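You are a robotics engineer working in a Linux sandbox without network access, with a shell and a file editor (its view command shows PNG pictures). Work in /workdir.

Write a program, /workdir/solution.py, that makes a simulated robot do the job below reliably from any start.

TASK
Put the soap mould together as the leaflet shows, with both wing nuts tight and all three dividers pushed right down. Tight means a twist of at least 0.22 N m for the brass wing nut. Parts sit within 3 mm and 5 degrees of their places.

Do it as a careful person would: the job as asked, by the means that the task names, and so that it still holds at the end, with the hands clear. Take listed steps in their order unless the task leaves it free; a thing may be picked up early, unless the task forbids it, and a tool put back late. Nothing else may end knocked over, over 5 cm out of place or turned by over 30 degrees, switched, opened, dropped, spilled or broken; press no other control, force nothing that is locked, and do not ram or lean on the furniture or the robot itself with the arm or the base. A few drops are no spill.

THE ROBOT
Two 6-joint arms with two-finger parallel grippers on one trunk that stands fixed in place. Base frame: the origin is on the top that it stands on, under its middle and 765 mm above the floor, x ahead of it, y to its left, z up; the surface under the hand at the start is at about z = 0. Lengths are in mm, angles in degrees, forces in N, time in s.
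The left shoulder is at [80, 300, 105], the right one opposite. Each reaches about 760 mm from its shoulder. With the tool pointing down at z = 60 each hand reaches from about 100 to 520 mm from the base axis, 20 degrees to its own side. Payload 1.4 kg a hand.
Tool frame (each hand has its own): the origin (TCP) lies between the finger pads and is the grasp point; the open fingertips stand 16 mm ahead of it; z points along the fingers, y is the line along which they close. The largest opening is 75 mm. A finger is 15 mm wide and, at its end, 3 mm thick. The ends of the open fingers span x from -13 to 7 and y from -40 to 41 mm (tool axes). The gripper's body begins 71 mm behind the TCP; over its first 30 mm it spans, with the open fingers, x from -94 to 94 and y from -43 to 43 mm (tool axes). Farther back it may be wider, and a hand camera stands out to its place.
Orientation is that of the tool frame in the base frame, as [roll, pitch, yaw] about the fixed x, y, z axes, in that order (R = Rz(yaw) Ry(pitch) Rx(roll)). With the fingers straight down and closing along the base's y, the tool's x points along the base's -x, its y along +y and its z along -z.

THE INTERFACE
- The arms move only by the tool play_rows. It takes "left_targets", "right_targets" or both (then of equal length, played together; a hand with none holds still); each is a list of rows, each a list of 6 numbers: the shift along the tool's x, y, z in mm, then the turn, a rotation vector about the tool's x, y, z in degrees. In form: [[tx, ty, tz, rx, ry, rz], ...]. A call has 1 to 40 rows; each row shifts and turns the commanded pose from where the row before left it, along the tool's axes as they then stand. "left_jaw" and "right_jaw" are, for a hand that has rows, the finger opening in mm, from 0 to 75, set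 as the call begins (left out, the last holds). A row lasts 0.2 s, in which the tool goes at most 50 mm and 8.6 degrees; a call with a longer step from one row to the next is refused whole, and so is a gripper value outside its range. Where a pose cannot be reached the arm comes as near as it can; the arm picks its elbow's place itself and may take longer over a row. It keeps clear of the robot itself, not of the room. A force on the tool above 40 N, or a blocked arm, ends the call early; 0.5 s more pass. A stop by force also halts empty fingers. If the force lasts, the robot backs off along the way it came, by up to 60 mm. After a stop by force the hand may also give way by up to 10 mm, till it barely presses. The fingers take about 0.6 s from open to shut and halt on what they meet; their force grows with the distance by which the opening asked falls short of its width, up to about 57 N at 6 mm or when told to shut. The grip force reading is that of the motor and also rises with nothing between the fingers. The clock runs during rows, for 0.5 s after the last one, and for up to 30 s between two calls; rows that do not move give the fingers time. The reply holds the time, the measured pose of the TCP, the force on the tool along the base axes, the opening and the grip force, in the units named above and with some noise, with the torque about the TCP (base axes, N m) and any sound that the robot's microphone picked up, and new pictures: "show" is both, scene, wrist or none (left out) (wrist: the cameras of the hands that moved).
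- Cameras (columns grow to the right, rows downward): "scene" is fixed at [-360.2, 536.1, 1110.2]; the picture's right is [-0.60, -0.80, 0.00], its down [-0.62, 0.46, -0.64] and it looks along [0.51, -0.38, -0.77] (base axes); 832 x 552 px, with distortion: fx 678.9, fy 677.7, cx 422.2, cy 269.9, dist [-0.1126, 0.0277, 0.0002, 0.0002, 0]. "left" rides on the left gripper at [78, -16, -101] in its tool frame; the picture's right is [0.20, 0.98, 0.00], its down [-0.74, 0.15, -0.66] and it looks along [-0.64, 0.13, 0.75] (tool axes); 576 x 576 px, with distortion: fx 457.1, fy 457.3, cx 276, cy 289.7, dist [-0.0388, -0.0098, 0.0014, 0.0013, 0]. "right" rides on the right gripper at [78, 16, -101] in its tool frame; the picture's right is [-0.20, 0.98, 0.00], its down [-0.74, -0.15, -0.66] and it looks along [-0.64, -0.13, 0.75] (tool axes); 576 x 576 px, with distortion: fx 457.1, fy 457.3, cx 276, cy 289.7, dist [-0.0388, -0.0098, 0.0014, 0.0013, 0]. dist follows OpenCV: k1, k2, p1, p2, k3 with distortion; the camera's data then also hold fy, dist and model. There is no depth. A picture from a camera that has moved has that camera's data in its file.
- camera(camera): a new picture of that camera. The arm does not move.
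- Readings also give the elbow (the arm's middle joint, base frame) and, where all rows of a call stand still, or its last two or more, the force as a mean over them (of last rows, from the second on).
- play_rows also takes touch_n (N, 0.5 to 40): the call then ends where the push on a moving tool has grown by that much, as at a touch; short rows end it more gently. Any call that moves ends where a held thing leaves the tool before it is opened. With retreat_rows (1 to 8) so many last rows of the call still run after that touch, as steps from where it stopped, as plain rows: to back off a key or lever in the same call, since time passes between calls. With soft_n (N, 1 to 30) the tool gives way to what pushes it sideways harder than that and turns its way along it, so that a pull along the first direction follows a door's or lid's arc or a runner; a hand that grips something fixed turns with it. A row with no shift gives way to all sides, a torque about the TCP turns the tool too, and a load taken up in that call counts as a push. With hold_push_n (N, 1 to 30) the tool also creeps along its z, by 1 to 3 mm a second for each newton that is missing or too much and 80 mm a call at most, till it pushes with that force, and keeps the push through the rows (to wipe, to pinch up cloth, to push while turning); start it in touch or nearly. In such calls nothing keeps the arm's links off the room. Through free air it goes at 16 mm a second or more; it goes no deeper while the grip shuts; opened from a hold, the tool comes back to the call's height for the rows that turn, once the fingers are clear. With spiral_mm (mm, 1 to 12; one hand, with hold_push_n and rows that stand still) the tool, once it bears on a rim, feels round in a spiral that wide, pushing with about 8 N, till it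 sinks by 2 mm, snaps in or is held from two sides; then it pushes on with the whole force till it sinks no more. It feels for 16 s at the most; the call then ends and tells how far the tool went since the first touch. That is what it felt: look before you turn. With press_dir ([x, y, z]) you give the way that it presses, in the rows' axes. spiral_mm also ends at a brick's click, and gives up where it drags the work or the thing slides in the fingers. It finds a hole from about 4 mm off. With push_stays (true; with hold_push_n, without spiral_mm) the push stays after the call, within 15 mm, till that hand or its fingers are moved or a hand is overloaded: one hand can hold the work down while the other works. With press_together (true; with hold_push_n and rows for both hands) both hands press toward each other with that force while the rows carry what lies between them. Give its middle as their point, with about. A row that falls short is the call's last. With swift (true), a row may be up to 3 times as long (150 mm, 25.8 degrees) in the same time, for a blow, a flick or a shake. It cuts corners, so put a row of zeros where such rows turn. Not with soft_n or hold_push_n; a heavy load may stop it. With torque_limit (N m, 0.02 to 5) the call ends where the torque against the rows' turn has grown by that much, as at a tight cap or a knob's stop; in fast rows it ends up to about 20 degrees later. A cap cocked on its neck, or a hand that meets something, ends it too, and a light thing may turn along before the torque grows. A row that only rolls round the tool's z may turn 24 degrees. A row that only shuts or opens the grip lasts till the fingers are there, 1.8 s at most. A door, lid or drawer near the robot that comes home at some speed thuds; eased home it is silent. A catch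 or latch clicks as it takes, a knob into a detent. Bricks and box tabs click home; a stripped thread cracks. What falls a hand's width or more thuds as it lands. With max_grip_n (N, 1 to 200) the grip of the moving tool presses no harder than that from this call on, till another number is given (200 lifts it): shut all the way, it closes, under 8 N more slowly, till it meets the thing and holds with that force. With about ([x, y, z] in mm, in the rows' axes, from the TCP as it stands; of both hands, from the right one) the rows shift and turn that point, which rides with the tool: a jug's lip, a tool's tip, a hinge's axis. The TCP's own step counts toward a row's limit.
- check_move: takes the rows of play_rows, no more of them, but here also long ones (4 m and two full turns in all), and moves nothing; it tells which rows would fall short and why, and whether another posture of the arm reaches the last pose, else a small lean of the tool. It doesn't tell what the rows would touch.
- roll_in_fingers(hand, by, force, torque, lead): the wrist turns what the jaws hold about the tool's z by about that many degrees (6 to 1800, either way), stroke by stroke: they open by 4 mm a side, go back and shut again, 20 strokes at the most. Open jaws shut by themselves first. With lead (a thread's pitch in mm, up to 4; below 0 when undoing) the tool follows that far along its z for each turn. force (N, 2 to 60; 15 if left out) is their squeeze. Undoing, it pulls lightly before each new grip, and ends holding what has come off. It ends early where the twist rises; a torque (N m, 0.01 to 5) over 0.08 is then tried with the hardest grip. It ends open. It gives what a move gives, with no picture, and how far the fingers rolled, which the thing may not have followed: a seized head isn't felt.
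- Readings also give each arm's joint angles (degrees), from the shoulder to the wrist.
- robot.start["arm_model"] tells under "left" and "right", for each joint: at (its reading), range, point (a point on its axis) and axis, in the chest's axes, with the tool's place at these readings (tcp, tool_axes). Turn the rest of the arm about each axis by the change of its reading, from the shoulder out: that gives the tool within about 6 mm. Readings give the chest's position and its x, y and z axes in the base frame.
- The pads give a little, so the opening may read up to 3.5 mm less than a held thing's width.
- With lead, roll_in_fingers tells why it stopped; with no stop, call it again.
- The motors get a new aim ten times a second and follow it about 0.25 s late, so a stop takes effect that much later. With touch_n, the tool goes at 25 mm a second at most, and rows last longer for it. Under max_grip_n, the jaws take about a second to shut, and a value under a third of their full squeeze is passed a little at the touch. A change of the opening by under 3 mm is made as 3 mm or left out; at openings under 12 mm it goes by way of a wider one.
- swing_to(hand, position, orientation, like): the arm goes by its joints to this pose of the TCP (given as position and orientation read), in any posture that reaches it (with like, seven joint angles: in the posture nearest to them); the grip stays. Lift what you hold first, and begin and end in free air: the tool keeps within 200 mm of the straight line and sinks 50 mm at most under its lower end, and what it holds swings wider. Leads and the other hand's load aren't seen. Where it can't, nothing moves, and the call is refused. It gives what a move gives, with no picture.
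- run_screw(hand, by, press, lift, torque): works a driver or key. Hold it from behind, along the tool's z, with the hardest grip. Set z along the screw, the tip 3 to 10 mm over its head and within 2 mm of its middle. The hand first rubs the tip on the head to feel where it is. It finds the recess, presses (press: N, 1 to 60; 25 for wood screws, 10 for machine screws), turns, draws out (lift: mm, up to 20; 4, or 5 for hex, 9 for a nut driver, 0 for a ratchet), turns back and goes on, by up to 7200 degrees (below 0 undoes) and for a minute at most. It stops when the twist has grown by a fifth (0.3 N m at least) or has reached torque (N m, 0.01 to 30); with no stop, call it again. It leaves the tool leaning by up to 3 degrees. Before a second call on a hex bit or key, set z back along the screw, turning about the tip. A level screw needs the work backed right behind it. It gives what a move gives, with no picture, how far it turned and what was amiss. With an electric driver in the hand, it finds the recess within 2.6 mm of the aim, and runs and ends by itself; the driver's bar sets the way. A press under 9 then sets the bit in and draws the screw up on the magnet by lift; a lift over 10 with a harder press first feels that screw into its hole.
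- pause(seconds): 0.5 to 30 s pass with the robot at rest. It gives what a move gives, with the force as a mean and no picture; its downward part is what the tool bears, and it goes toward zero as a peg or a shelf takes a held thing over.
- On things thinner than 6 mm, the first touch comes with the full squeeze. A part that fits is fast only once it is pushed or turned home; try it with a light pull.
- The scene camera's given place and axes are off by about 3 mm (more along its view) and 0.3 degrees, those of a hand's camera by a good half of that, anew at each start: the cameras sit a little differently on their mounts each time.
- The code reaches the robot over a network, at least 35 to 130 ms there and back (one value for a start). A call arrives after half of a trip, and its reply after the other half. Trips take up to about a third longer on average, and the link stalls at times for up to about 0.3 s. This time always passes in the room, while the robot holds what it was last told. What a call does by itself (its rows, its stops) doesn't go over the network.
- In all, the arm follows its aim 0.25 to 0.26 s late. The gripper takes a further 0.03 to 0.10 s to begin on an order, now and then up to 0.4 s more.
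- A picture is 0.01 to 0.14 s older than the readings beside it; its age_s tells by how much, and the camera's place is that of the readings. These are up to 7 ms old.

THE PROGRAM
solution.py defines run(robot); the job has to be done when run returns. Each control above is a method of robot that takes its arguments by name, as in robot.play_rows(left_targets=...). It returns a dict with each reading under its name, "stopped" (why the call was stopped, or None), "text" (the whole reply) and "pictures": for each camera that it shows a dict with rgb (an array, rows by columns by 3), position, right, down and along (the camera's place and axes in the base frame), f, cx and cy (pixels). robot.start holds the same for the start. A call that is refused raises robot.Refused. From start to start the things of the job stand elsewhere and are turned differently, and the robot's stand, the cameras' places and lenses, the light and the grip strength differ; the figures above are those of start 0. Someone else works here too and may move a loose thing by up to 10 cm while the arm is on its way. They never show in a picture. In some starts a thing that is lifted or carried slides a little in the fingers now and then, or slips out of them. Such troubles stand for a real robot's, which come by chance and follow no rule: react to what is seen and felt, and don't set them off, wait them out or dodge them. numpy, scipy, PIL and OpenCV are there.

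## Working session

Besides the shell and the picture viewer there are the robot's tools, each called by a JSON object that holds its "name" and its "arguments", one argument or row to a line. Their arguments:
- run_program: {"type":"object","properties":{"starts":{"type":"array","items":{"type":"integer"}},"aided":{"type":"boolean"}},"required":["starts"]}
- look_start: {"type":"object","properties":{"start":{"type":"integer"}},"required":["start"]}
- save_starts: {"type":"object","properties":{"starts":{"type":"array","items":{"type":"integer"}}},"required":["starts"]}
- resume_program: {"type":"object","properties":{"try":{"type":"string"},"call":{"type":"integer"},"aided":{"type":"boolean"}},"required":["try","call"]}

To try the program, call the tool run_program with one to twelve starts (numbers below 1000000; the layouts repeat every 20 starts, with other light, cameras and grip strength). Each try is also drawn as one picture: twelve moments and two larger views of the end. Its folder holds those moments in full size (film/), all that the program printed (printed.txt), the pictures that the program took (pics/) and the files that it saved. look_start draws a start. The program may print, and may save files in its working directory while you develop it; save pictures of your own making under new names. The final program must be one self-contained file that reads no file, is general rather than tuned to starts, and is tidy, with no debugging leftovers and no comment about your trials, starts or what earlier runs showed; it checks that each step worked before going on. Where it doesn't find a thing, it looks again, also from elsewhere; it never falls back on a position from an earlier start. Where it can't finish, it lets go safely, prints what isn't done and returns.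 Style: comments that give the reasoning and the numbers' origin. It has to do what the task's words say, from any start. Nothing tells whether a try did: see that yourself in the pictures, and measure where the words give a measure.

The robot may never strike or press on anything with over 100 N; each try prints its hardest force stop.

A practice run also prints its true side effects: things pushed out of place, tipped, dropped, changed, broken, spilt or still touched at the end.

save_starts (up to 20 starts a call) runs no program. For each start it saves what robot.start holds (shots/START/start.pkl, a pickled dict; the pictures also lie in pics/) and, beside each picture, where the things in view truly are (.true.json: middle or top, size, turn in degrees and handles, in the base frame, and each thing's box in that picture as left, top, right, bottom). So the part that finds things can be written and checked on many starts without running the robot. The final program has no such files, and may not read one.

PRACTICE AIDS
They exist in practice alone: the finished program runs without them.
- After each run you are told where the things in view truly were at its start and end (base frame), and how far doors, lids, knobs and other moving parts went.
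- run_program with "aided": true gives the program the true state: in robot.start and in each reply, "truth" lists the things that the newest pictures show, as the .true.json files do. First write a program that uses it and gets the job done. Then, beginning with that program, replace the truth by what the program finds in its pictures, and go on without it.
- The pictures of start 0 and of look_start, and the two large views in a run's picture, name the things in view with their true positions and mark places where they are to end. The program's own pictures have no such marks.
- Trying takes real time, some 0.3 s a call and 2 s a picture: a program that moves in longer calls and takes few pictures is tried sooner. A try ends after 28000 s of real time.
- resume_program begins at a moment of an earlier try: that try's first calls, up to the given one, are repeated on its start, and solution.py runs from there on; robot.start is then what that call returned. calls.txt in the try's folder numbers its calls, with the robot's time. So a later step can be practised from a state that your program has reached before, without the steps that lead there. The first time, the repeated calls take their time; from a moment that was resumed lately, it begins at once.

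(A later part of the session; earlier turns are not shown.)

```bash
cd /workdir && cat src/40_vision.py
```

```text
# ----------------------------------------------------------------------------
# Pictures
# ----------------------------------------------------------------------------

BINS = 12                       # edge directions told apart, 15 degrees each


def camera_pose(picture):
    T = shift(*picture["position"])
    axes = np.array([picture[k] for k in ("right", "down", "along")]).T
    T[:3, :3] = Rotation.from_matrix(axes).as_matrix()
    return T


def bin_of(tangents):
    """The direction bin of the normal to these directions in a picture."""
    return np.rint(np.arctan2(tangents[..., 0], -tangents[..., 1]) * BINS / np.pi).astype(int) % BINS


class Lens:
    """A camera without its distortion, and what the robot hides from it."""

    def __init__(self, picture, scale=1.0):
        self.size = np.rint(np.array(picture["rgb"].shape[1::-1]) * scale).astype(int)
        self.focal = np.array([picture["f"], picture.get("fy", picture["f"])]) * scale
        self.centre = (np.array([picture["cx"], picture["cy"]]) + 0.5) * scale - 0.5
        self.blocked = np.full(self.size[::-1], np.inf, np.float32)

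    def project(self, points):
        return points[..., :2] / np.maximum(points[..., 2:], 1.0) * self.focal + self.centre

    def cells(self, pixels):
        u, v = np.moveaxis(np.clip(pixels + 0.5, 0, self.size - 1).astype(int), -1, 0)
        return v, u

    def block(self, pieces, balls=()):
        """Marks what lies behind these pieces and balls (camera axes) as hidden, and the rim too."""
        shapes = [(p[:, 2].mean(), cv2.convexHull(self.project(p).clip(-3000, 3000).astype(np.int32)))
                  for p in pieces if p[:, 2].max() > 15 and p[:, 2].min() > -25]
        for centre, radius in balls:
            if centre[2] > radius + 20:
                ring = circle(*centre, radius * norm(centre) / centre[2], 12)
                shapes.append((centre[2], self.project(ring).clip(-3000, 3000).astype(np.int32)))
        self.blocked[:] = np.inf
        for depth, outline in sorted(shapes, key=lambda s: -s[0]):
            cv2.fillConvexPoly(self.blocked, outline, max(float(depth) - 25, 0.0))
        self.blocked[[0, -1]] = self.blocked[:, [0, -1]] = 0
        self.blocked = cv2.erode(self.blocked, np.ones((9, 9), np.uint8))

    def shows(self, pixels, depths):
        return (depths > 20) & (depths < self.blocked[self.cells(pixels)])


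class View(Lens):
    """A picture with its edges, arranged to give the nearest one of any direction at once."""

    def __init__(self, picture, camera, scale=1.0):
        super().__init__(picture, scale)
        self.picture, self.camera = picture, camera
        K = np.array([[picture["f"], 0, picture["cx"]], [0, picture.get("fy", picture["f"]), picture["cy"]], [0, 0, 1]])
        rgb = cv2.undistort(np.ascontiguousarray(picture["rgb"]), K, np.array(picture.get("dist", np.zeros(5)), float))
        self.rgb = cv2.resize(rgb, tuple(map(int, self.size)), interpolation=cv2.INTER_AREA)
        self.smooth = cv2.GaussianBlur(self.rgb.astype(np.float32), (0, 0), 0.8)
        self.colours = None
        self.find_edges()

    def find_edges(self):
        gx, gy = (cv2.Sobel(self.smooth, cv2.CV_32F, i, 1 - i) / 8 for i in (1, 0))
        xx, xy, yy = ((a * b).sum(2) for a, b in ((gx, gx), (gx, gy), (gy, gy)))
        angle = 0.5 * np.arctan2(cv2.GaussianBlur(2 * xy, (0, 0), 1.2), cv2.GaussianBlur(xx - yy, (0, 0), 1.2))
        c, s = np.cos(angle), np.sin(angle)
        slope = np.sqrt(np.maximum(xx * c * c + 2 * xy * c * s + yy * s * s, 0))
        v, u = np.indices(slope.shape, np.float32)
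        before, after = (cv2.remap(slope, u + k * c, v + k * s, cv2.INTER_LINEAR) for k in (-1, 1))
        # The flattest quarter of the picture tells how grainy this camera is.
        floor = max(2.0, 2.5 * np.percentile(slope, 25))
        ridge = (slope > floor) & (slope >= before) & (slope > after)
        peak, before, after = slope[ridge], before[ridge], after[ridge]
        fine = 0.5 * (after - before) / (2 * peak - before - after)
        # Entry 0 stands for "no edge at all".
        self.edges = np.vstack([[-1e4, -1e4], np.c_[u[ridge] + fine * c[ridge], v[ridge] + fine * s[ridge]]]).astype(np.float32)
        self.strength = np.r_[0, peak ** 2 / (peak ** 2 + (2 * floor) ** 2)].astype(np.float32)
        rows, columns = np.nonzero(ridge)
        self.nearest = np.zeros((BINS,) + slope.shape, np.int32)
        for k in range(BINS):
            chosen = np.flatnonzero(np.abs(np.sin(angle[ridge] - k * np.pi / BINS)) < np.sin(15 * RAD))
            if len(chosen):
                free = np.ones(slope.shape, np.uint8)
                free[rows[chosen], columns[chosen]] = 0
                labels = cv2.distanceTransformWithLabels(free, cv2.DIST_L2, 3, labelType=cv2.DIST_LABEL_PIXEL)[1]
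                self.nearest[k] = chosen[labels - 1] + 1

    def match(self, pixels, bins):
        """For each pixel the way to the nearest edge of its direction, and that edge's strength."""
        found = self.nearest[(bins,) + self.cells(pixels)]
        return self.edges[found] - pixels, self.strength[found]

    def classes(self):
        """For each of COLOURS a map: above 0 where the picture has that colour, else -0.5."""
        if self.colours is None:
            # Ratios don't depend on shade; their ranges leave room for a camera's colour cast.
            r, g, b = np.moveaxis(np.log(self.smooth + 4), -1, 0)
            red, yellow = r - g, g - b
            found = np.array([(red > 0.1) & (yellow > 0.15),
                              (red < 0.15) & (red > -0.3) & (yellow > -0.02) & (yellow < 0.4) & (g < np.log(165)),
                              (red < -0.12) & (yellow < 0.02),
                              (np.abs(red) < 0.16) & (np.abs(yellow) < 0.16) & (g > np.log(120)),
                              (yellow > 0.45) & (yellow > 2 * red + 0.1)])
            # The table is wood too, so that colour proves little.
            self.colours = np.where(found, np.float32([0.1, 0.5, 0.5, 0.5, 0.5])[:, None, None], np.float32(-0.5))
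        return self.colours

    def colour_match(self, points, colours):
        """How well points (camera axes) have their materials' colours; 0 where they are hidden."""
        pixels = self.project(points)
        return self.shows(pixels, points[..., 2]) * self.classes()[(colours,) + self.cells(pixels)]


# ----------------------------------------------------------------------------
# The estimate. The arms' readings are off by degrees and the fits are tight to
# half a millimetre, so everything is measured from pictures: one Kalman filter
# holds small corrections to a tree of frames (arms, cameras, things), and each
# picture corrects all of them by the edges that it shows.
# ----------------------------------------------------------------------------

class Estimate:
    SIZE = 176

    def __init__(self):
        self.mean = np.zeros(self.SIZE)
        self.spread = np.zeros((self.SIZE, self.SIZE))      # the covariance
        self.used = 0

    def allot(self, count):
        self.used += count
        return slice(self.used - count, self.used)

    def forget(self, slots, keep=0.0):
        self.mean[slots] *= keep
        self.spread[slots] *= keep
        self.spread[:, slots] *= keep


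def sigmas(across, up, tilt, yaw):
    return np.array([across, across, up, tilt, tilt, yaw], float)


class Frame:
    """A pose: that of the parent frame, then a given one, then an estimated correction."""

    def __init__(self, estimate, parent=None, local=None, sigma=(0,) * 6):
        self.estimate, self.slots = estimate, estimate.allot(6)
        self.place(parent, shift() if local is None else local, sigma)

    def place(self, parent, local, sigma, pivot=None):
        self.parent, self.local = parent, local
        self.estimate.forget(self.slots)
        self.loosen(sigma, pivot)

    def loosen(self, sigma, pivot=None):
        """Adds doubt, given about a frame in the parent (else in the parent's axes, about this origin)."""
        A = adjoint(inverse(self.local) @ (shift(*self.local[:3, 3]) if pivot is None else pivot)) * sigma
        self.estimate.spread[self.slots, self.slots] += A @ A.T

    def relative(self):
        return self.local @ to_pose(self.estimate.mean[self.slots])

    def pose(self):
        return self.parent.pose() @ self.relative() if self.parent else self.relative()

    def motion(self):
        """6 x SIZE: how this frame moves, in the outer axes, with each entry of the estimate."""
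        M = self.parent.motion() if self.parent else np.zeros((6, Estimate.SIZE))
        M[:, self.slots] += adjoint(self.pose())
        return M

    def rides_on(self, other):
        return self is other or (self.parent is not None and self.parent.rides_on(other))


class Joints(Frame):
    """An arm's hand, from its joint readings plus each joint's offset, scale error and sag."""

    def __init__(self, estimate, side):
        self.estimate, self.side, self.q = estimate, side, None
        self.parent = Frame(estimate, sigma=sigmas(3, 3, 0.5, 0.5))
        self.slots = estimate.allot(18)
        # The brief gives 2 to 6 degrees at the hand; fixed offsets make most of that.
        estimate.spread[self.slots, self.slots] = np.diag([2.2 ** 2] * 6 + [0.8 ** 2] * 12)

    @staticmethod
    def terms(q):
        """6 x 18 for each posture: what each entry of the estimate adds to each joint."""
        T = np.zeros(q.shape + (18,))
        six = np.arange(6)
        T[..., six, six] = 1
        T[..., six, six + 6] = (q - (30, 10, 90, 80, 90, 0)) / 90
        # Each link's weight bends the joints before it, by the sine of its lean.
        leans = np.sin((np.cumsum(q[..., 1:4], -1) - (0, 14, 0)) * RAD)
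        T[..., [1, 1, 2, 1, 2, 3], six + 12] = leans[..., [0, 1, 1, 2, 2, 2]]
        return T

    def true(self, q):
        return q + self.terms(q) @ self.estimate.mean[self.slots]

    def relative(self):
        return chain(self.side, self.true(self.q))[-1]

    def motion(self):
        M = self.parent.motion()
        turns = joint_motions(self.side, chain(self.side, self.true(self.q)))
        M[:, self.slots] += adjoint(self.parent.pose()) @ turns @ self.terms(self.q)
        return M


class Body(Frame):
    def __init__(self, estimate, kind, shape=None):
        super().__init__(estimate)
        self.kind, self.shape = kind, shape or SHAPES[kind]
        self.known = False      # whether its pose is known well enough to look for its edges
        self.done = False       # whether it is in its place in the mould

    def middle(self):
        return apply(self.pose(), self.shape.middle[None])[0]

    def doubt(self):
        """In mm: how well its place is known if all else were known exactly."""
        spread, own = self.estimate.spread, np.zeros(Estimate.SIZE, bool)
        own[self.slots] = True
        link = spread[own][:, ~own]
        left = spread[own][:, own] - link @ np.linalg.solve(spread[~own][:, ~own] + 1e-6 * np.eye((~own).sum()), link.T)
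        return np.sqrt(np.diag(left)[:3].max().clip(0))


class Screen:
    """Bodies as things that hide others from a camera."""

    def __init__(self, camera, bodies):
        poses = [inverse(camera) @ b.pose() for b in bodies]
        self.items = [(b.shape, inverse(T), apply(T, b.shape.middle[None])[0]) for b, T in zip(bodies, poses)]

    def visible(self, points):
        """The numbers of those points (camera axes) that no body hides."""
        keep, rays = np.arange(len(points)), unit(points)
        for shape, back, middle in self.items:
            near = np.flatnonzero(middle @ middle - (rays[keep] @ middle) ** 2 < shape.radius ** 2)
            if len(near):
                keep = np.delete(keep, near[shape.hides(back[:3, 3], apply(back, points[keep[near]]))])
        return keep


def skin_in_sight(camera, bodies, screens):
    """The bodies' surface points that no screen hides (camera axes), and their colours."""
    points = np.vstack([apply(inverse(camera) @ b.pose(), b.shape.skin) for b in bodies])
    keep = Screen(camera, screens).visible(points)
    return points[keep], np.concatenate([b.shape.colours for b in bodies])[keep]


class Contour:
    """The edge points of some bodies that a camera should see, about 4 pixels apart."""

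    def __init__(self, lens, camera, bodies, screens, anywhere=False):
        parts = [(np.zeros((0, 3)), np.zeros((0, 2)), np.zeros(0, int), np.zeros(0, int))]
        for number, body in enumerate(bodies):
            shape, T = body.shape, inverse(camera) @ body.pose()
            i = shape.facing(inverse(T)[:3, 3])
            points = apply(T, shape.points[i])
            pixels = lens.project(points)
            tangents = lens.project(apply(T, shape.points[i] + shape.tangents[i])) - pixels
            stride = np.rint(4 / np.maximum(norm(tangents, axis=1) * shape.spacing[i], 0.1)).clip(1)
            keep = (anywhere | lens.shows(pixels, points[:, 2])) & (i % stride == 0)
            parts.append((points[keep], unit(tangents[keep]), shape.edge[i[keep]], np.full(keep.sum(), number)))
        parts = [np.concatenate(p) for p in zip(*parts)]
        keep = Screen(camera, screens).visible(parts[0])
        self.points, tangents, edges, self.owner = (p[keep] for p in parts)
        self.pixels, self.depths = lens.project(self.points), self.points[:, 2]
        self.normals, self.bins = tangents[:, ::-1] * (-1, 1), bin_of(tangents)
        # Points on one edge share their errors, so a long edge counts less than its length.
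        _, edges, counts = np.unique(edges * len(bodies) + self.owner, return_inverse=True, return_counts=True)
        self.weights = (counts[edges] + 4.0) ** -0.5

    def rates(self, lens, camera, bodies):
        """n x 2 x SIZE: how the points' pixels move with each entry of the estimate."""
        x, y, z = self.points.T
        o = np.zeros_like(z)
        along = np.array([[1 / z, o, -x / z ** 2], [o, 1 / z, -y / z ** 2]]).transpose(2, 0, 1) * lens.focal[:, None]
        rates = np.concatenate([along, np.cross(self.points[:, None], along) * RAD], 2)
        out = np.zeros((len(z), 2, Estimate.SIZE))
        into_camera, own = adjoint(inverse(camera.pose())), camera.motion()
        for number in np.unique(self.owner):
            mine = self.owner == number
            out[mine] = rates[mine] @ (into_camera @ (bodies[number].motion() - own))
        return out


SHARP = 1.2         # pixels: how far a right model's edges lie from the picture's
CHANCE = 0.25       # how well a wrong pose matches on average, on this grainy table


def agreement(gaps, strength, width=SHARP):
    return strength * np.exp(-0.5 * (gaps ** 2).sum(-1) / width ** 2)


class Fit:
    """Fits the estimate to one picture. It works in z, the change counted in standard deviations."""

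    def __init__(self, estimate, view, bodies, screens, spread=None):
        self.estimate, self.view, self.bodies, self.screens = estimate, view, list(bodies), screens
        values, vectors = np.linalg.eigh(estimate.spread if spread is None else spread)
        self.root = (vectors * np.sqrt(values.clip(0)))[:, values > 1e-9]
        self.prior, self.z = estimate.mean.copy(), np.zeros(self.root.shape[1])
        self.random = np.random.default_rng(0)
        self.move(0)

    def move(self, step):
        self.z = self.z + step
        self.estimate.mean = self.prior + self.root @ self.z
        self.contour = c = Contour(self.view, self.view.camera.pose(), self.bodies, self.screens)
        self.rates = c.rates(self.view, self.view.camera, self.bodies) @ self.root

    def equations(self, chosen, step, width=SHARP):
        """The normal equations for a further step, from the prior and the chosen points."""
        c, rates = self.contour, self.rates[chosen]
        gaps, strength = self.view.match(c.pixels[chosen] + rates @ step, c.bins[chosen])
        weights = c.weights[chosen] * strength / width ** 2 / (1 + 0.5 * (gaps ** 2).sum(1) / width ** 2) ** 2
        across = np.einsum("nik,ni->nk", rates, c.normals[chosen])
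        return (np.eye(len(step)) + across.T @ (across * weights[:, None]),
                across.T @ (weights * (gaps * c.normals[chosen]).sum(1)) - self.z - step)

    def polish(self, widths=(2.0, 1.5, SHARP, SHARP, SHARP)):
        step = np.zeros_like(self.z)
        for width in widths:
            step = step + np.linalg.solve(*self.equations(slice(None), step, width))
        self.move(step)

    def search(self, group, count=3000):
        """Finds the best fit for a group of bodies, among those that the other bodies allow.

        Parallel edges give many false local fits, so it draws many guesses,
        lets the best ones settle, and then does the same round the winner.
        """
        c = self.contour
        mine = np.isin(c.owner, [self.bodies.index(b) for b in group if b in self.bodies])
        if mine.sum() < 8:
            return
        H, g = self.equations(~mine, np.zeros_like(self.z))
        centre, root = np.linalg.solve(H, g), np.linalg.inv(np.linalg.cholesky(H)).T
        i = self.random.permutation(np.flatnonzero(mine))[:320]
        weights = c.weights[i] * mine.sum() / len(i)
        rates = self.rates[i] @ root
        # Only the few directions that move these edges are searched; sizes are in pixels.
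        across = np.einsum("nik,ni->nk", rates, c.normals[i])
        squares, ways = np.linalg.eigh(across.T @ across / len(i))
        sizes = np.sqrt(squares[::-1].clip(0))
        if sizes[0] < 0.5:
            return
        ways = ways[:, ::-1][:, :min(12, (sizes > 0.15).sum())]
        rates = (rates @ ways).astype(np.float32)
        across = np.einsum("nik,ni->nk", rates, c.normals[i])
        # Guesses are counted from the present fit, which lies at `now` in the prior.
        now = -ways.T @ np.linalg.solve(root, centre)

        def evaluate(guesses, width):
            pixels = c.pixels[i].astype(np.float32) + np.tensordot((guesses - now).astype(np.float32), rates, (1, 2))
            gaps, strength = self.view.match(pixels, c.bins[i])
            shown = self.view.shows(pixels, c.depths[i]) * weights
            scores = (shown * (agreement(gaps, strength, width) - CHANCE)).sum(1) - 0.5 * (guesses ** 2).sum(1)
            return scores, gaps, shown * strength

        def settle(guesses, widths):
            for width in widths:
                _, gaps, w = evaluate(guesses, width)
                w = w / width ** 2 / (1 + 0.5 * (gaps ** 2).sum(-1) / width ** 2) ** 2
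                H = (w[:, None] * across.T) @ across + np.eye(len(now))
                g = (w * (gaps * c.normals[i]).sum(-1)) @ across - guesses
                guesses = guesses + np.linalg.solve(H, g[..., None])[..., 0]
            return guesses[np.argsort(-evaluate(guesses, 1.5)[0])]

        best = now[None]
        for reach in (1.3, 0.4, 0.15):
            width = np.clip(0.25 * reach * sizes[0], 1.5, 4.0)
            draws = int(np.clip(40 * reach * sizes[0] ** 1.5, 60, count))
            around = best[self.random.integers(len(best), size=draws)] * (reach < 1)
            # Some guesses differ in a few directions only: that is how a fit slides along its edges.
            varied = self.random.random((draws, len(now))) < (1 if reach > 1 else 0.4)
            guesses = around + np.where(varied, reach, 0.02) * self.random.standard_normal(varied.shape)
            guesses = guesses[np.argsort(-evaluate(guesses, width)[0])[:max(24, draws // 25)]]
            best = settle(np.vstack([best, guesses]), (width, width, 0.7 * width + 0.45, 2.0, 1.5, 1.5))[:6]
        self.move(root @ ways @ (best[0] - now))

    def verdict(self):
        """For each body: the weight of its edges in view, and the share that the picture bears out."""
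        c = self.contour
        found = agreement(*self.view.match(c.pixels, c.bins), 1.5)
        shown, met = (np.bincount(c.owner, w, len(self.bodies)) for w in (c.weights, c.weights * found))
        return {b: (s, m / max(s, 1e-9)) for b, s, m in zip(self.bodies, shown, met)}

    def score(self):
        return sum(shown * (share - CHANCE) for shown, share in self.verdict().values()) - 0.5 * self.z @ self.z

    def commit(self):
        H, _ = self.equations(slice(None), np.zeros_like(self.z))
        self.estimate.spread = self.root @ np.linalg.solve(H, self.root.T)

    def undo(self):
        self.estimate.mean = self.prior
```

```bash
cd /workdir && cat src/50_world.py
```

```text
class Limb:
    """Where an arm and its camera truly are, as far as the estimate knows."""

    def __init__(self, estimate, name, start):
        self.estimate, self.name, self.side = estimate, name, 1 if name == "left" else -1
        self.joints = Joints(estimate, self.side)
        self.hand = Frame(estimate, self.joints, sigma=sigmas(0.7, 0.7, 1.0, 1.0))
        self.tool = Frame(estimate, self.hand, sigma=self.UNEXPLAINED)
        self.note(start)
        picture = start["pictures"][name]
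        self.lens = Lens(picture)
        self.camera = Frame(estimate, self.tool, inverse(self.read) @ camera_pose(picture), sigmas(1.7, 1.7, 0.25, 0.25))
        self.q_seen = self.joints.q

    # What the joints' terms leave unexplained; it changes smoothly with the posture.
    UNEXPLAINED = sigmas(0.8, 0.8, 0.25, 0.25)

    def note(self, reply):
        """Takes in the readings of a reply."""
        self.read = shift(*reply[self.name + "_position"])
        self.read[:3, :3] = Rotation.from_euler("xyz", reply[self.name + "_orientation"], degrees=True).as_matrix()
        q = solve_joints(self.side, self.read)
        self.joints.q = q if np.isfinite(q).all() else np.delete(reply[self.name + "_joint angles"], 2)
        self.opening = reply[self.name + "_opening"]
        self.force = np.array(reply.get(self.name + "_mean force", reply[self.name + "_force"]))
        self.torque = np.array(reply[self.name + "_wrist_torque"])

    def age(self):
        """Lets go of the unexplained part, the more the farther the joints went since the last picture."""
        keep = 0.98 * np.exp(-0.5 * (norm(self.joints.q - self.q_seen) / 40) ** 2)
        self.estimate.forget(self.tool.slots, keep)
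        self.tool.loosen(self.UNEXPLAINED * np.sqrt(1 - keep ** 2))
        self.q_seen = self.joints.q

    def frames(self, q):
        """The true frames of the links, and last the tool's, at these readings."""
        stand = self.joints.parent.pose()
        frames = [stand @ F for F in chain(self.side, self.joints.true(np.asarray(q)))]
        return frames[:-1] + [frames[-1] @ self.hand.relative() @ self.tool.relative()]

    def solve(self, T):
        """The joint readings at which the tool truly is at T."""
        wanted = inverse(self.joints.parent.pose()) @ T @ inverse(self.hand.relative() @ self.tool.relative())
        q = true = solve_joints(self.side, wanted)
        for _ in range(3):
            q = true - (self.joints.true(q) - q)
        return q


def robot_outline(limb, other, camera, tool=None, opening=None):
    """The pieces and balls of both arms, in the axes of a camera (limb's own, or the scene's)."""
    back = inverse(camera)
    pieces, balls = [apply(back, p) for p in MAST], []
    for arm in (limb, other):
        mine = arm is limb and tool is not None
        T = back @ (tool if mine else arm.tool.pose())
        pieces += [apply(T, p) for p in hand_pieces(opening if mine else arm.opening)]
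        if not mine:
            pieces += [apply(T, p) for p in camera_pieces(arm.side)]
            centres, radii = arm_balls(arm.frames(arm.joints.q))
            balls += zip(apply(back, centres), radii)
    return pieces, balls


class World:
    """The robot and the things of the job, kept up to date from pictures."""

    ENOUGH = 8.0        # weight of edges in view, about three long ones, below which a body isn't judged
    FITS = 0.38         # share of matching edges: between a right fit's and a wrong one's

    def __init__(self, start):
        self.estimate = e = Estimate()
        self.limbs = {name: Limb(e, name, start) for name in ("left", "right")}
        # The brief's 3 mm and 0.3 degrees.
        self.overview = Frame(e, None, camera_pose(start["pictures"]["scene"]), sigmas(3, 4, 0.3, 0.3))
        self.bodies = [Body(e, kind) for kind in ("base", "left board", "right board", "leaflet", "side", "side",
                                                  "end", "end", "long", "short", "short", "nut", "nut")]
        self.base, self.left_board, self.right_board, self.leaflet = self.bodies[:4]
        for board, racks in ((self.left_board, LEFT_RACKS), (self.right_board, RIGHT_RACKS)):
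            for kind, places in racks.items():
                for part, (x, y) in zip(self.of(kind), places):
                    part.place(board, shift(x, y, BOARD_TOP), (3, 0.3, 0.1, 0.7, 0.1, 0.3))
        self.find_mounts(start)

    def find_mounts(self, start):
        """The hand cameras sit a little differently each time; the fingers' outlines tell how."""
        fingers = Body(self.estimate, "nut")
        for name, limb in self.limbs.items():
            fingers.shape = Shape(hand_pieces(limb.opening)[:10], step=1.5)
            fingers.place(limb.tool, shift(), sigmas(0.2, 0.2, 0.05, 0.05))
            view = View(start["pictures"][name], limb.camera)
            view.block([])
            fit = Fit(self.estimate, view, [fingers], [fingers])
            fit.search([fingers])
            fit.polish()
            fit.commit()

    def of(self, kind):
        return [b for b in self.bodies if b.kind == kind]

    def known(self):
        return [b for b in self.bodies if b.known]

    def view(self, name, picture, scale=1.0):
        limb = self.limbs.get(name)
        view = View(picture, limb.camera if limb else self.overview, scale)
        if limb:
            other = self.limbs["right" if name == "left" else "left"]
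            view.block(*robot_outline(limb, other, view.camera.pose(), limb.tool.pose(), limb.opening))
        else:
            view.block(*robot_outline(*self.limbs.values(), view.camera.pose()))
        return view

    def see(self, view, watch=()):
        """Corrects the estimate by a picture, and returns the verdict on each body.

        The watched bodies are searched for one by one. A body that doesn't fit has no say.
        """
        for limb in self.limbs.values():
            limb.age()
        for body in self.known():
            body.loosen(sigmas(0.1, 0.05, 0.015, 0.03))     # so that no fit is ever final
        bodies = [b for b in self.known() if b is not self.leaflet or view.camera is self.overview]
        for healing in (False, True):
            fit = Fit(self.estimate, view, bodies, self.known())
            fit.search(bodies)
            fit.search(bodies, 600)
            for body in watch:
                fit.search([b for b in bodies if b.rides_on(body)], 1200)
            fit.polish()
            verdict = fit.verdict()
            # What stands free and fits badly in plain view may have been nudged: doubt it, and fit again.
            nudged = [b for b, (shown, share) in verdict.items()
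                      if b.parent is None and shown > 4 * self.ENOUGH and share < self.FITS + 0.1]
            if healing or not nudged or view.camera is self.overview:
                break
            fit.undo()
            for body in nudged:
                body.loosen(sigmas(4, 0.3, 0.1, 1.5))
            watch = list(watch) + nudged
        # A glimpse of a vaguely known body matches too easily to be believed.
        fit.bodies = [b for b, (shown, share) in verdict.items()
                      if share >= self.FITS and shown > (3 if b.doubt() < 2 or b in watch else 4 * self.ENOUGH)]
        if sum(verdict[b][0] for b in fit.bodies) < self.ENOUGH:
            fit.undo()
            return {b: (shown, min(share, CHANCE)) for b, (shown, share) in verdict.items()}
        fit.move(0)
        fit.polish((SHARP,) * 3)
        fit.commit()
        return verdict

    def locate(self, view, body, turns, places, sigma, tries=8):
        """Looks for a body, with what rides on it, at all these turns and places, and puts it at the best.

        turns is a stack of poses, which are shifted to the places (n x 3). Returns the
        weight of edges in view, the share that matches, and the match of the colours.
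        """
        group = [b for b in self.bodies if b.rides_on(body) and (b.known or not body.known or b is body)]
        screens = self.known() + [b for b in group if not b.known]
        camera, middle = view.camera.pose(), places.mean(0)
        moves = ((places - middle) @ camera[:3, :3]).astype(np.float32)[:, None]
        # First a rough score for every guess: the outline and the colours, moved about as they are.
        scores = []
        for T in turns:
            body.place(None, shift(*middle) @ T, np.zeros(6))
            c = Contour(view, camera, group, group, anywhere=True)
            i = np.arange(len(c.points))[::len(c.points) // 110 + 1]
            points = c.points[i].astype(np.float32) + moves
            pixels = view.project(points)
            found = view.shows(pixels, points[..., 2]) * (agreement(*view.match(pixels, c.bins[i]), 2.0) - CHANCE)
            skin, colours = (a[::len(a) // 110 + 1] for a in skin_in_sight(camera, group, group))
            scores.append(found @ c.weights[i] / max(c.weights[i].sum(), 1e-9)
                          + 0.7 * view.colour_match(skin.astype(np.float32) + moves, colours).mean(1))
        order = np.argsort(-np.ravel(scores))[:3000]
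        poses = shift(*places[order % len(places)].T) @ turns[order // len(places)]
        # Then a full fit from each of the best distinct guesses.
        results = []
        while len(poses) and len(results) < tries:
            body.place(None, poses[0], sigma)
            own = np.zeros_like(self.estimate.spread)
            own[body.slots, body.slots] = self.estimate.spread[body.slots, body.slots]
            fit = Fit(self.estimate, view, group, screens, own)
            fit.search(group, 300)
            fit.polish()
            shown, share = np.transpose(list(fit.verdict().values()))
            match = view.colour_match(*skin_in_sight(camera, group, screens))
            colour = match.sum() / max(np.count_nonzero(match), 1)
            results.append((fit.score() + 0.7 * shown.sum() * colour, body.pose(),
                            (shown.sum(), shown @ share / max(shown.sum(), 1e-9), colour)))
            corners = body.shape.corners[::5]
            poses = poses[norm(apply(poses, corners) - apply(poses[0], corners), axis=-1).max(1) > 2 * sigma[0]]
        _, T, verdict = max(results, key=lambda r: r[0])
        body.place(None, T, sigma)
        return verdict

    def spots(self, view, colour, height):
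        """Middles of the patches of a colour that no known body explains, taken to lie at that height."""
        camera = view.camera.pose()
        mask = ((view.classes()[COLOURS.index(colour)] > 0) & np.isinf(view.blocked)).astype(np.uint8)
        for body in self.known():
            if COLOURS.index(colour) in body.shape.colours:
                points = apply(inverse(camera) @ body.pose(), body.shape.corners)
                if points[:, 2].min() > 20:
                    outline = cv2.convexHull(view.project(points).astype(np.int32))
                    cv2.fillConvexPoly(mask, outline, 0)
                    cv2.polylines(mask, [outline], True, 0, 7)
        # Glints split a patch, so pieces within about 10 mm are joined.
        pixel = (camera[2, 3] - height) / view.focal[0] * 1.2
        size = int(10 / pixel) | 1
        count, labels = cv2.connectedComponents(cv2.dilate(mask, np.ones((size, size), np.uint8)))
        found = []
        for k in range(1, count):
            v, u = np.nonzero(mask * (labels == k))
            ray = camera[:3, :3] @ np.r_[((u.mean(), v.mean()) - view.centre) / view.focal, 1]
            depth = (height - camera[2, 3]) / min(ray[2], -1e-3)
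            found.append((len(u) * (depth / view.focal[0]) ** 2, camera[:3, 3] + depth * ray))
        # A nut shows 200 to 700 mm^2, of which glints and shade may take most.
        return [place for area, place in sorted(found, key=lambda f: -f[0])
                if area > 40 and -50 < place[0] < 560 and abs(place[1]) < 620]

    def find_nut(self, name, picture, nut, near=None):
        """Looks for a nut near a place, and at the brass patches of a picture. It may stand, lie, or lean on a rim."""
        nut.known, before = False, nut.pose()
        view = self.view(name, picture, 1.0 if name == "scene" else 0.6)
        spots = self.spots(view, "brass", 15.0)
        if near is not None:
            spots = [near] + sorted((s for s in spots if norm((s - near)[:2]) > 8), key=lambda s: norm(s - near))
        yaws, tilts = grid(np.arange(0, 360, 15.0), (0, 65, 90, NUT_LYING, 180))
        turns = turn(Z, yaws) @ turn(X, tilts) @ shift(*-nut.shape.middle)
        turns = shift(z=-apply(turns, nut.shape.corners)[..., 2].min(1)) @ turns
        terrain = Terrain(self.known())
        for spot in spots[:3]:
            x, y = grid(*[np.arange(-15, 15.1, 2.5)] * 2)
            places = np.c_[spot[0] + x, spot[1] + y, 0 * x]
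            places[:, 2] = np.median(terrain.under(places))
            shown, share, colour = self.locate(view, nut, turns, places, sigmas(3, 3, 9, 9), tries=12)
            dev("  nut?", spot, nut.middle(), tilt_of(nut.pose()), (shown, share, colour))  # dev
            if shown > self.ENOUGH and share > self.FITS + 0.07 and colour > -0.2:
                nut.known = True
                return True
        nut.place(None, before, sigmas(5, 3, 9, 9))
        return False
```

```bash
cd /workdir && cat src/60_arm.py
```

```text
# ----------------------------------------------------------------------------
# Moving without touching anything
# ----------------------------------------------------------------------------

class Trouble(Exception):
    """A step didn't work out. The job looks again and retries, or gives up."""


class Terrain:
    """A map of the heights of the known things. The hands always come from above, so it is enough."""

    CORNER, CELLS = np.array([-260.0, -760.0]), (1040, 1520)      # cells of 1 mm

    def __init__(self, bodies):
        pieces = [apply(b.pose(), p) for b in bodies for p in b.shape.pieces] + MAST[:1]
        self.heights = np.zeros(self.CELLS, np.float32)
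        for piece in sorted(pieces, key=lambda p: p[:, 2].max()):
            outline = cv2.convexHull(np.rint((piece[:, :2] - self.CORNER)[:, ::-1] * 16).astype(np.int32))
            cv2.fillConvexPoly(self.heights, outline, float(piece[:, 2].max()), shift=4)
        self.widened = {0: self.heights}

    def under(self, points, margin=0):
        """The greatest height within margin of each point."""
        if margin not in self.widened:
            self.widened[margin] = cv2.dilate(self.heights, np.ones((2 * margin + 1,) * 2, np.uint8))
        i, j = np.moveaxis(np.clip(points[..., :2] - self.CORNER + 0.5, 0, np.array(self.CELLS) - 1).astype(int), -1, 0)
        return self.widened[margin][i, j]

    def hits(self, points, margin, above=None):
        return (points[..., 2] < self.under(points, margin) + (margin if above is None else above)).any(-1)


def outline_points(pieces, step):
    """Corners of the pieces, and points along their edges."""
    ends = np.array([e[:2] for p in pieces for e in hull_edges(ConvexHull(p))])
    points = [np.linspace(a, b, int(norm(b - a) / step) + 2) for a, b in ends]
    return np.unique(np.vstack(points).round(1), axis=0)


# The pads' front edge stands at x = 7, says the brief: a little ahead of the finger that the camera sees.
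FINGER_POINTS = np.vstack([outline_points(FINGER[:3], 7), outline_points(FINGER[3:], 22), box([7], (0.3, 3), (16, 8, 0))])
PALM_POINTS = np.vstack([box(np.linspace(-94, 8, 6), np.linspace(-45, 45, 5), [-69]), outline_points(PALM[1:], 60)])
CAMERA_POINTS = {side: outline_points(camera_pieces(side), 25) for side in (1, -1)}


def hand_points(side, opening):
    finger = FINGER_POINTS + (0, opening / 2, 0)
    return np.vstack([finger, finger * (1, -1, 1), PALM_POINTS, CAMERA_POINTS[side]])


def hand_balls(side, tool, opening, load=()):
    """Balls that cover a hand, its camera, and the points of what it holds (tool axes)."""
    y = opening / 2 + 8
    balls = [(-44, 0, -170, 45), (-44, 0, -115, 42), (85, -16 * side, -110, 33), (30, 0, -123, 25)]
    balls += [(x, s * (y + dy), z, r) for s in (-1, 1)
              for x, dy, z, r in ((-4, -5, 3, 17), (-18, 0, -26, 28), (-15, 6, -65, 30), (-65, 6, -68, 33))]
    balls = np.array(balls + [(*point, 12) for point in load])
    return apply(tool, balls[:, :3]), balls[:, 3]


def gap_between(these, those):
    (a, radii), (b, others) = these, those
    squares = (a * a).sum(-1)[..., None] + (b * b).sum(-1)[..., None, :] - 2 * a @ np.swapaxes(b, -1, -2)
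    return (np.sqrt(np.abs(squares)) - radii[:, None] - others).min((-1, -2))


MAST_BALLS = (np.vstack([np.linspace((0, 0, 60), (-162, 0, 545), 12), [(-125, 0, 625)]]), np.r_[48, [32] * 11, 115])


class Arm:
    """Moves one arm. All poses given to it are true ones; it turns them into the robot's own readings."""

    PARKED = np.array([-5.0, 2, 78, 75, 90, 0])     # high over its own board, with the hand drawn in

    def __init__(self, robot, world, name):
        self.robot, self.world, self.name = robot, world, name
        self.limb, self.side = world.limbs[name], world.limbs[name].side
        self.other = None
        self.aim = self.limb.read       # where the present command would bring the free arm to rest, as read
        self.jaw = self.limb.opening
        self.load = None
        self.refused = np.zeros((0, 6))
        self.random = np.random.default_rng(1)

    def pose(self):
        return self.limb.tool.pose()

    def call(self, control, **arguments):
        reply = getattr(self.robot, control)(**arguments)
        for limb in self.world.limbs.values():
            limb.note(reply)
        return reply

    def play(self, aims, jaw=None, **options):
        """Plays rows through these poses (as read), and tells why it was stopped, if it was."""
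        if jaw is not None and jaw != self.jaw:
            self.jaw = options[self.name + "_jaw"] = float(np.clip(jaw, 0, 75))
        aims = np.array(aims)
        for i in range(0, len(aims), 40):
            some = aims[i:i + 40]
            rows = to_vector(inverse(np.concatenate([[self.aim], some[:-1]])) @ some)
            reply = self.call("play_rows", **{self.name + "_targets": rows.tolist()}, **options)
            self.aim = self.limb.read if reply["stopped"] else some[-1]
            if reply["stopped"]:
                return reply["stopped"]
            # No press of this program leaves the tool that far behind: the robot didn't follow.
            if apart(self.aim, self.limb.read)[0] > 22:
                self.refused = np.vstack([self.refused, np.nan_to_num(solve_joints(self.side, self.aim))])
                self.aim = self.limb.read
                raise Trouble(f"the {self.name} arm fell short")
        return None

    def as_read(self, poses):
        q = self.limb.solve(poses)
        if (joint_margin(q) < -0.5).any():
            raise Trouble(f"the {self.name} arm can't reach there")
        return chain(self.side, q)[-1]

    def steps(self, goal, step=25.0, angle=6.0):
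        """Poses on the straight way from the present aim to a true pose."""
        goal = self.as_read(goal)
        distance, turned = apart(self.aim, goal)
        count = int(max(distance / step, turned / angle)) + 1
        return between(self.aim, goal, np.arange(1, count + 1) / count)

    def learn_rest(self):
        """In free air: friction leaves the arm about 1 mm off at random, sag more steadily; take half of it in."""
        distance, turned = apart(self.aim, self.limb.read)
        self.aim = between(self.aim, self.limb.read, 0.5 if distance < 3 and turned < 1 else 0.85)

    def go(self, goal, within=None, step=15.0, jaw=None):
        """Goes straight to a pose through free air; with `within`, tries until it is that near (mm)."""
        for _ in range(4 if within else 1):
            stopped = self.play(self.steps(goal, step), jaw)
            if stopped:
                raise Trouble(f"the {self.name} arm was stopped: {stopped}")
            self.learn_rest()
            distance, turned = apart(goal, self.pose())
            if within is None or (distance < within and turned < within / 2):
                break

    def set_jaw(self, opening):
        self.play([self.aim], opening)

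    def load_points(self, count):
        if not self.load:
            return np.zeros((0, 3))
        points = self.load.shape.points
        return apply(self.load.relative(), points[::len(points) // count + 1])

    def balls(self, q, opening=None):
        """Balls that cover the links, and balls that cover the hand with its load."""
        frames = self.limb.frames(q)
        opening = max(self.limb.opening, self.jaw) if opening is None else opening
        return arm_balls(frames), hand_balls(self.side, frames[-1], opening, self.load_points(24))

    def own_gap(self, q, opening=None):
        """The room that the hand has from its own arm (but for the last links), and either from the camera's mast.

        The robot keeps some distance from itself; check_move shows it to be up to 17 and 23 mm.
        """
        (centres, radii), hand = self.balls(q, opening)
        return np.minimum.reduce([gap_between(hand, (centres[..., :-4, :], radii[:-4])) - 17,
                                  gap_between(hand, MAST_BALLS) - 23, gap_between((centres, radii), MAST_BALLS) - 15])

    def shuns(self, q):
        """Whether postures are like one that the robot would not go to."""
        return (np.abs(q[..., None, :] - self.refused).max(-1) < 7).any(-1)

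    def gap_to_other(self, q):
        others = self.other.balls(self.other.limb.joints.q)
        return np.minimum.reduce([gap_between(a, b) for a in self.balls(q) for b in others])

    def crowding(self, q, terrain, opening, alone=False):
        """For postures: 0 with ample room, 1 where it gets close to something, 2 where it may touch.

        With `alone`, the other arm is left out, for it can be sent away.
        """
        frames = self.limb.frames(q)
        points = apply(frames[-1], np.vstack([hand_points(self.side, opening), self.load_points(250)]))
        centres, radii = arm_balls(frames)
        links = (centres[..., 6:, 2] - radii[6:] - terrain.under(centres[..., 6:, :], 45)).min(-1)
        gap = np.minimum.reduce([self.own_gap(q, opening) + 8, self.gap_to_other(q) - 8 + 1000 * alone, links])
        return np.where(terrain.hits(points, 5) | (gap < 4) | self.shuns(q), 2, terrain.hits(points, 18) | (gap < 20))

    def terrain(self, without=None):
        carried = (self.load, self.other.load, without)
        return Terrain([b for b in self.world.known() if b not in carried])

    def along(self, corners, step, angle):
        """Postures along straight joint moves through the corners, at most that far apart."""
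        path = [corners[0]]
        for a, b in zip(corners, corners[1:]):
            tools = chain(self.side, np.linspace(a, b, 9))[-1]
            distances, angles = apart(tools[:-1], tools[1:])
            count = int(8 * max(distances.max() / step, angles.max() / angle)) + 1
            path += list(np.linspace(a, b, count + 1)[1:])

    def route(self, goal, opening):
        """The shortest of some ways to a posture, with room to spare; the detours lift the hand at either end."""
        start, terrain = self.limb.joints.q, self.terrain()

        def lifted(q, degrees, level):
            return np.clip(q + degrees * np.array([0, -1, 0, level, 0, 0]), LOWER + 3, UPPER - 3)

        ways = [[start, goal]]
        ways += [[start, lifted(start, a, level), lifted(goal, b, level), goal]
                 for a, b in ((5, 5), (12, 12), (0, 14), (14, 0), (22, 22), (34, 34)) for level in (1, 0)]
        for _ in range(50):
            a, b, c = self.random.uniform(0, 30, 3)
            middle = lifted((start + goal) / 2 + self.random.normal(0, (15, 8, 15, 15, 15, 30)), c + 10, 0.5)
            ways.append([start, lifted(start + self.random.normal(0, 2, 6), a, 1), middle, lifted(goal, b, 1), goal])
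        best = (np.inf, None)
        for number, corners in enumerate(ways):
            path = self.along(corners, 9, 3)
            if len(path) >= best[0] or (number > 12 and best[1] is not None):
                continue
            crowding = self.crowding(path, terrain, opening)
            # It may have to begin in a tight spot, so the first steps are only made costly.
            cost = len(path) + 8 * (crowding ** 2).sum()
            if cost < best[0] and not (crowding[3:] == 2).any() and self.allowed(path):
                best = (cost, corners)
        return best[1]

    def allowed(self, path):
        """Asks the robot whether it would follow these postures."""
        aims = chain(self.side, path[np.linspace(0, len(path) - 1, min(len(path), 40)).astype(int)])[-1]
        rows = to_vector(inverse(np.concatenate([[self.aim], aims[:-1]])) @ aims)
        return "fall short" not in self.robot.check_move(**{self.name + "_targets": rows.tolist()})["text"]

    def travel(self, q, jaw=None):
        """Goes to a posture by a free way, and sends the other arm out of the way if need be."""
        if joint_margin(q) < 0:
            raise Trouble(f"the {self.name} arm can't reach there")
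        opening = self.limb.opening if self.load else max(self.limb.opening, self.jaw if jaw is None else jaw)
        corners = self.route(q, opening)
        if corners is None and not self.other.parked():
            self.other.park()
            corners = self.route(q, opening)
        if corners is None:
            self.refused = np.vstack([self.refused, q])
            raise Trouble(f"the {self.name} arm finds no free way")
        # Well under the rows' limits: gentle enough that the soft arm stays on its path.
        aims = chain(self.side, self.along(corners, 28, 7)[1:])[-1]
        stopped = self.play(aims, jaw)
        if stopped:
            raise Trouble(f"the {self.name} arm was stopped: {stopped}")
        self.learn_rest()

    def parked(self):
        return np.abs(self.limb.joints.q - self.PARKED).max() < 4

    def park(self):
        if not self.parked():
            self.travel(self.PARKED)

    def snap(self, watch=()):
        """Takes a picture with this hand's camera and corrects the estimate by it."""
        self.picture = self.robot.camera(camera=self.name)["pictures"][self.name]
        return self.world.see(self.world.view(self.name, self.picture), watch)

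    def viewpoint(self, target, bodies=(), distance=220.0, unlike=(), keep_off=()):
        """A posture from which the camera sees the bodies well, with the target point between the open fingers.

        It differs from the ways of looking in `unlike`, and leaves the other arm room for the postures keep_off.
        """
        yaw, pitch, far = grid(np.arange(-180, 180, 15.0), (-15, 0, 12, 25, 40, 55), distance * np.array([0.85, 1, 1.2, 1.45]))
        turns, mount = turn(Z, yaw) @ turn(Y, -pitch) @ DOWN, self.limb.camera.relative()
        # 12 degrees off the camera's axis, away from the gripper's body.
        ahead = apply(mount, far[:, None] * unit(np.array([0, -0.22, 1])))
        tools = shift(*(target - (turns[:, :3, :3] @ ahead[..., None])[..., 0]).T) @ turns
        q = self.limb.solve(tools)
        good = np.flatnonzero(joint_margin(q) > 4)
        good = good[self.crowding(q[good], self.terrain(), 75, alone=not keep_off and not self.other.load) == 0]
        for posture in keep_off:
            gaps = [gap_between(a, b) for a in self.balls(q[good], 75) for b in self.other.balls(posture)]
            good = good[np.minimum.reduce(gaps) > 25]
        if not len(good):
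            return None
        tools, q, far = tools[good], q[good], far[good]
        ways = unit(target - (tools @ mount)[:, :3, 3])
        merit = (distance / np.maximum(far, distance)) ** 1.5 * np.exp(-norm(q - self.limb.joints.q, axis=1) / 500)
        for way in unlike:
            merit *= 1 - 0.9 * np.exp(-(norm(ways - way, axis=1) / 0.5) ** 2)
        if not bodies:
            return q[np.argmax(merit * ways[:, 2] ** 2)]
        best, known, lens = (0, None), self.world.known(), self.limb.lens
        for _ in range(14):
            i = np.argmax(merit)
            camera = tools[i] @ mount
            lens.block(*robot_outline(self.limb, self.other.limb, camera, tools[i], 75))
            c = Contour(lens, camera, bodies, known)
            # What counts is the body that shows least, and then the first one.
            shown = np.bincount(c.owner, c.weights, len(bodies))
            best = max(best, (merit[i] * shown[0] * min(shown.min(), 40), q[i]), key=lambda b: b[0])
            merit = np.where(norm(ways - ways[i], axis=1) < 0.25, 0, merit)
            if not merit.any():
                break
        return best[1]

    def look_from(self, q, watch=()):
        self.travel(q, 75)
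        return self.snap(watch)

    def line_of_sight(self, target):
        return unit(target - self.limb.camera.pose()[:3, 3])
```

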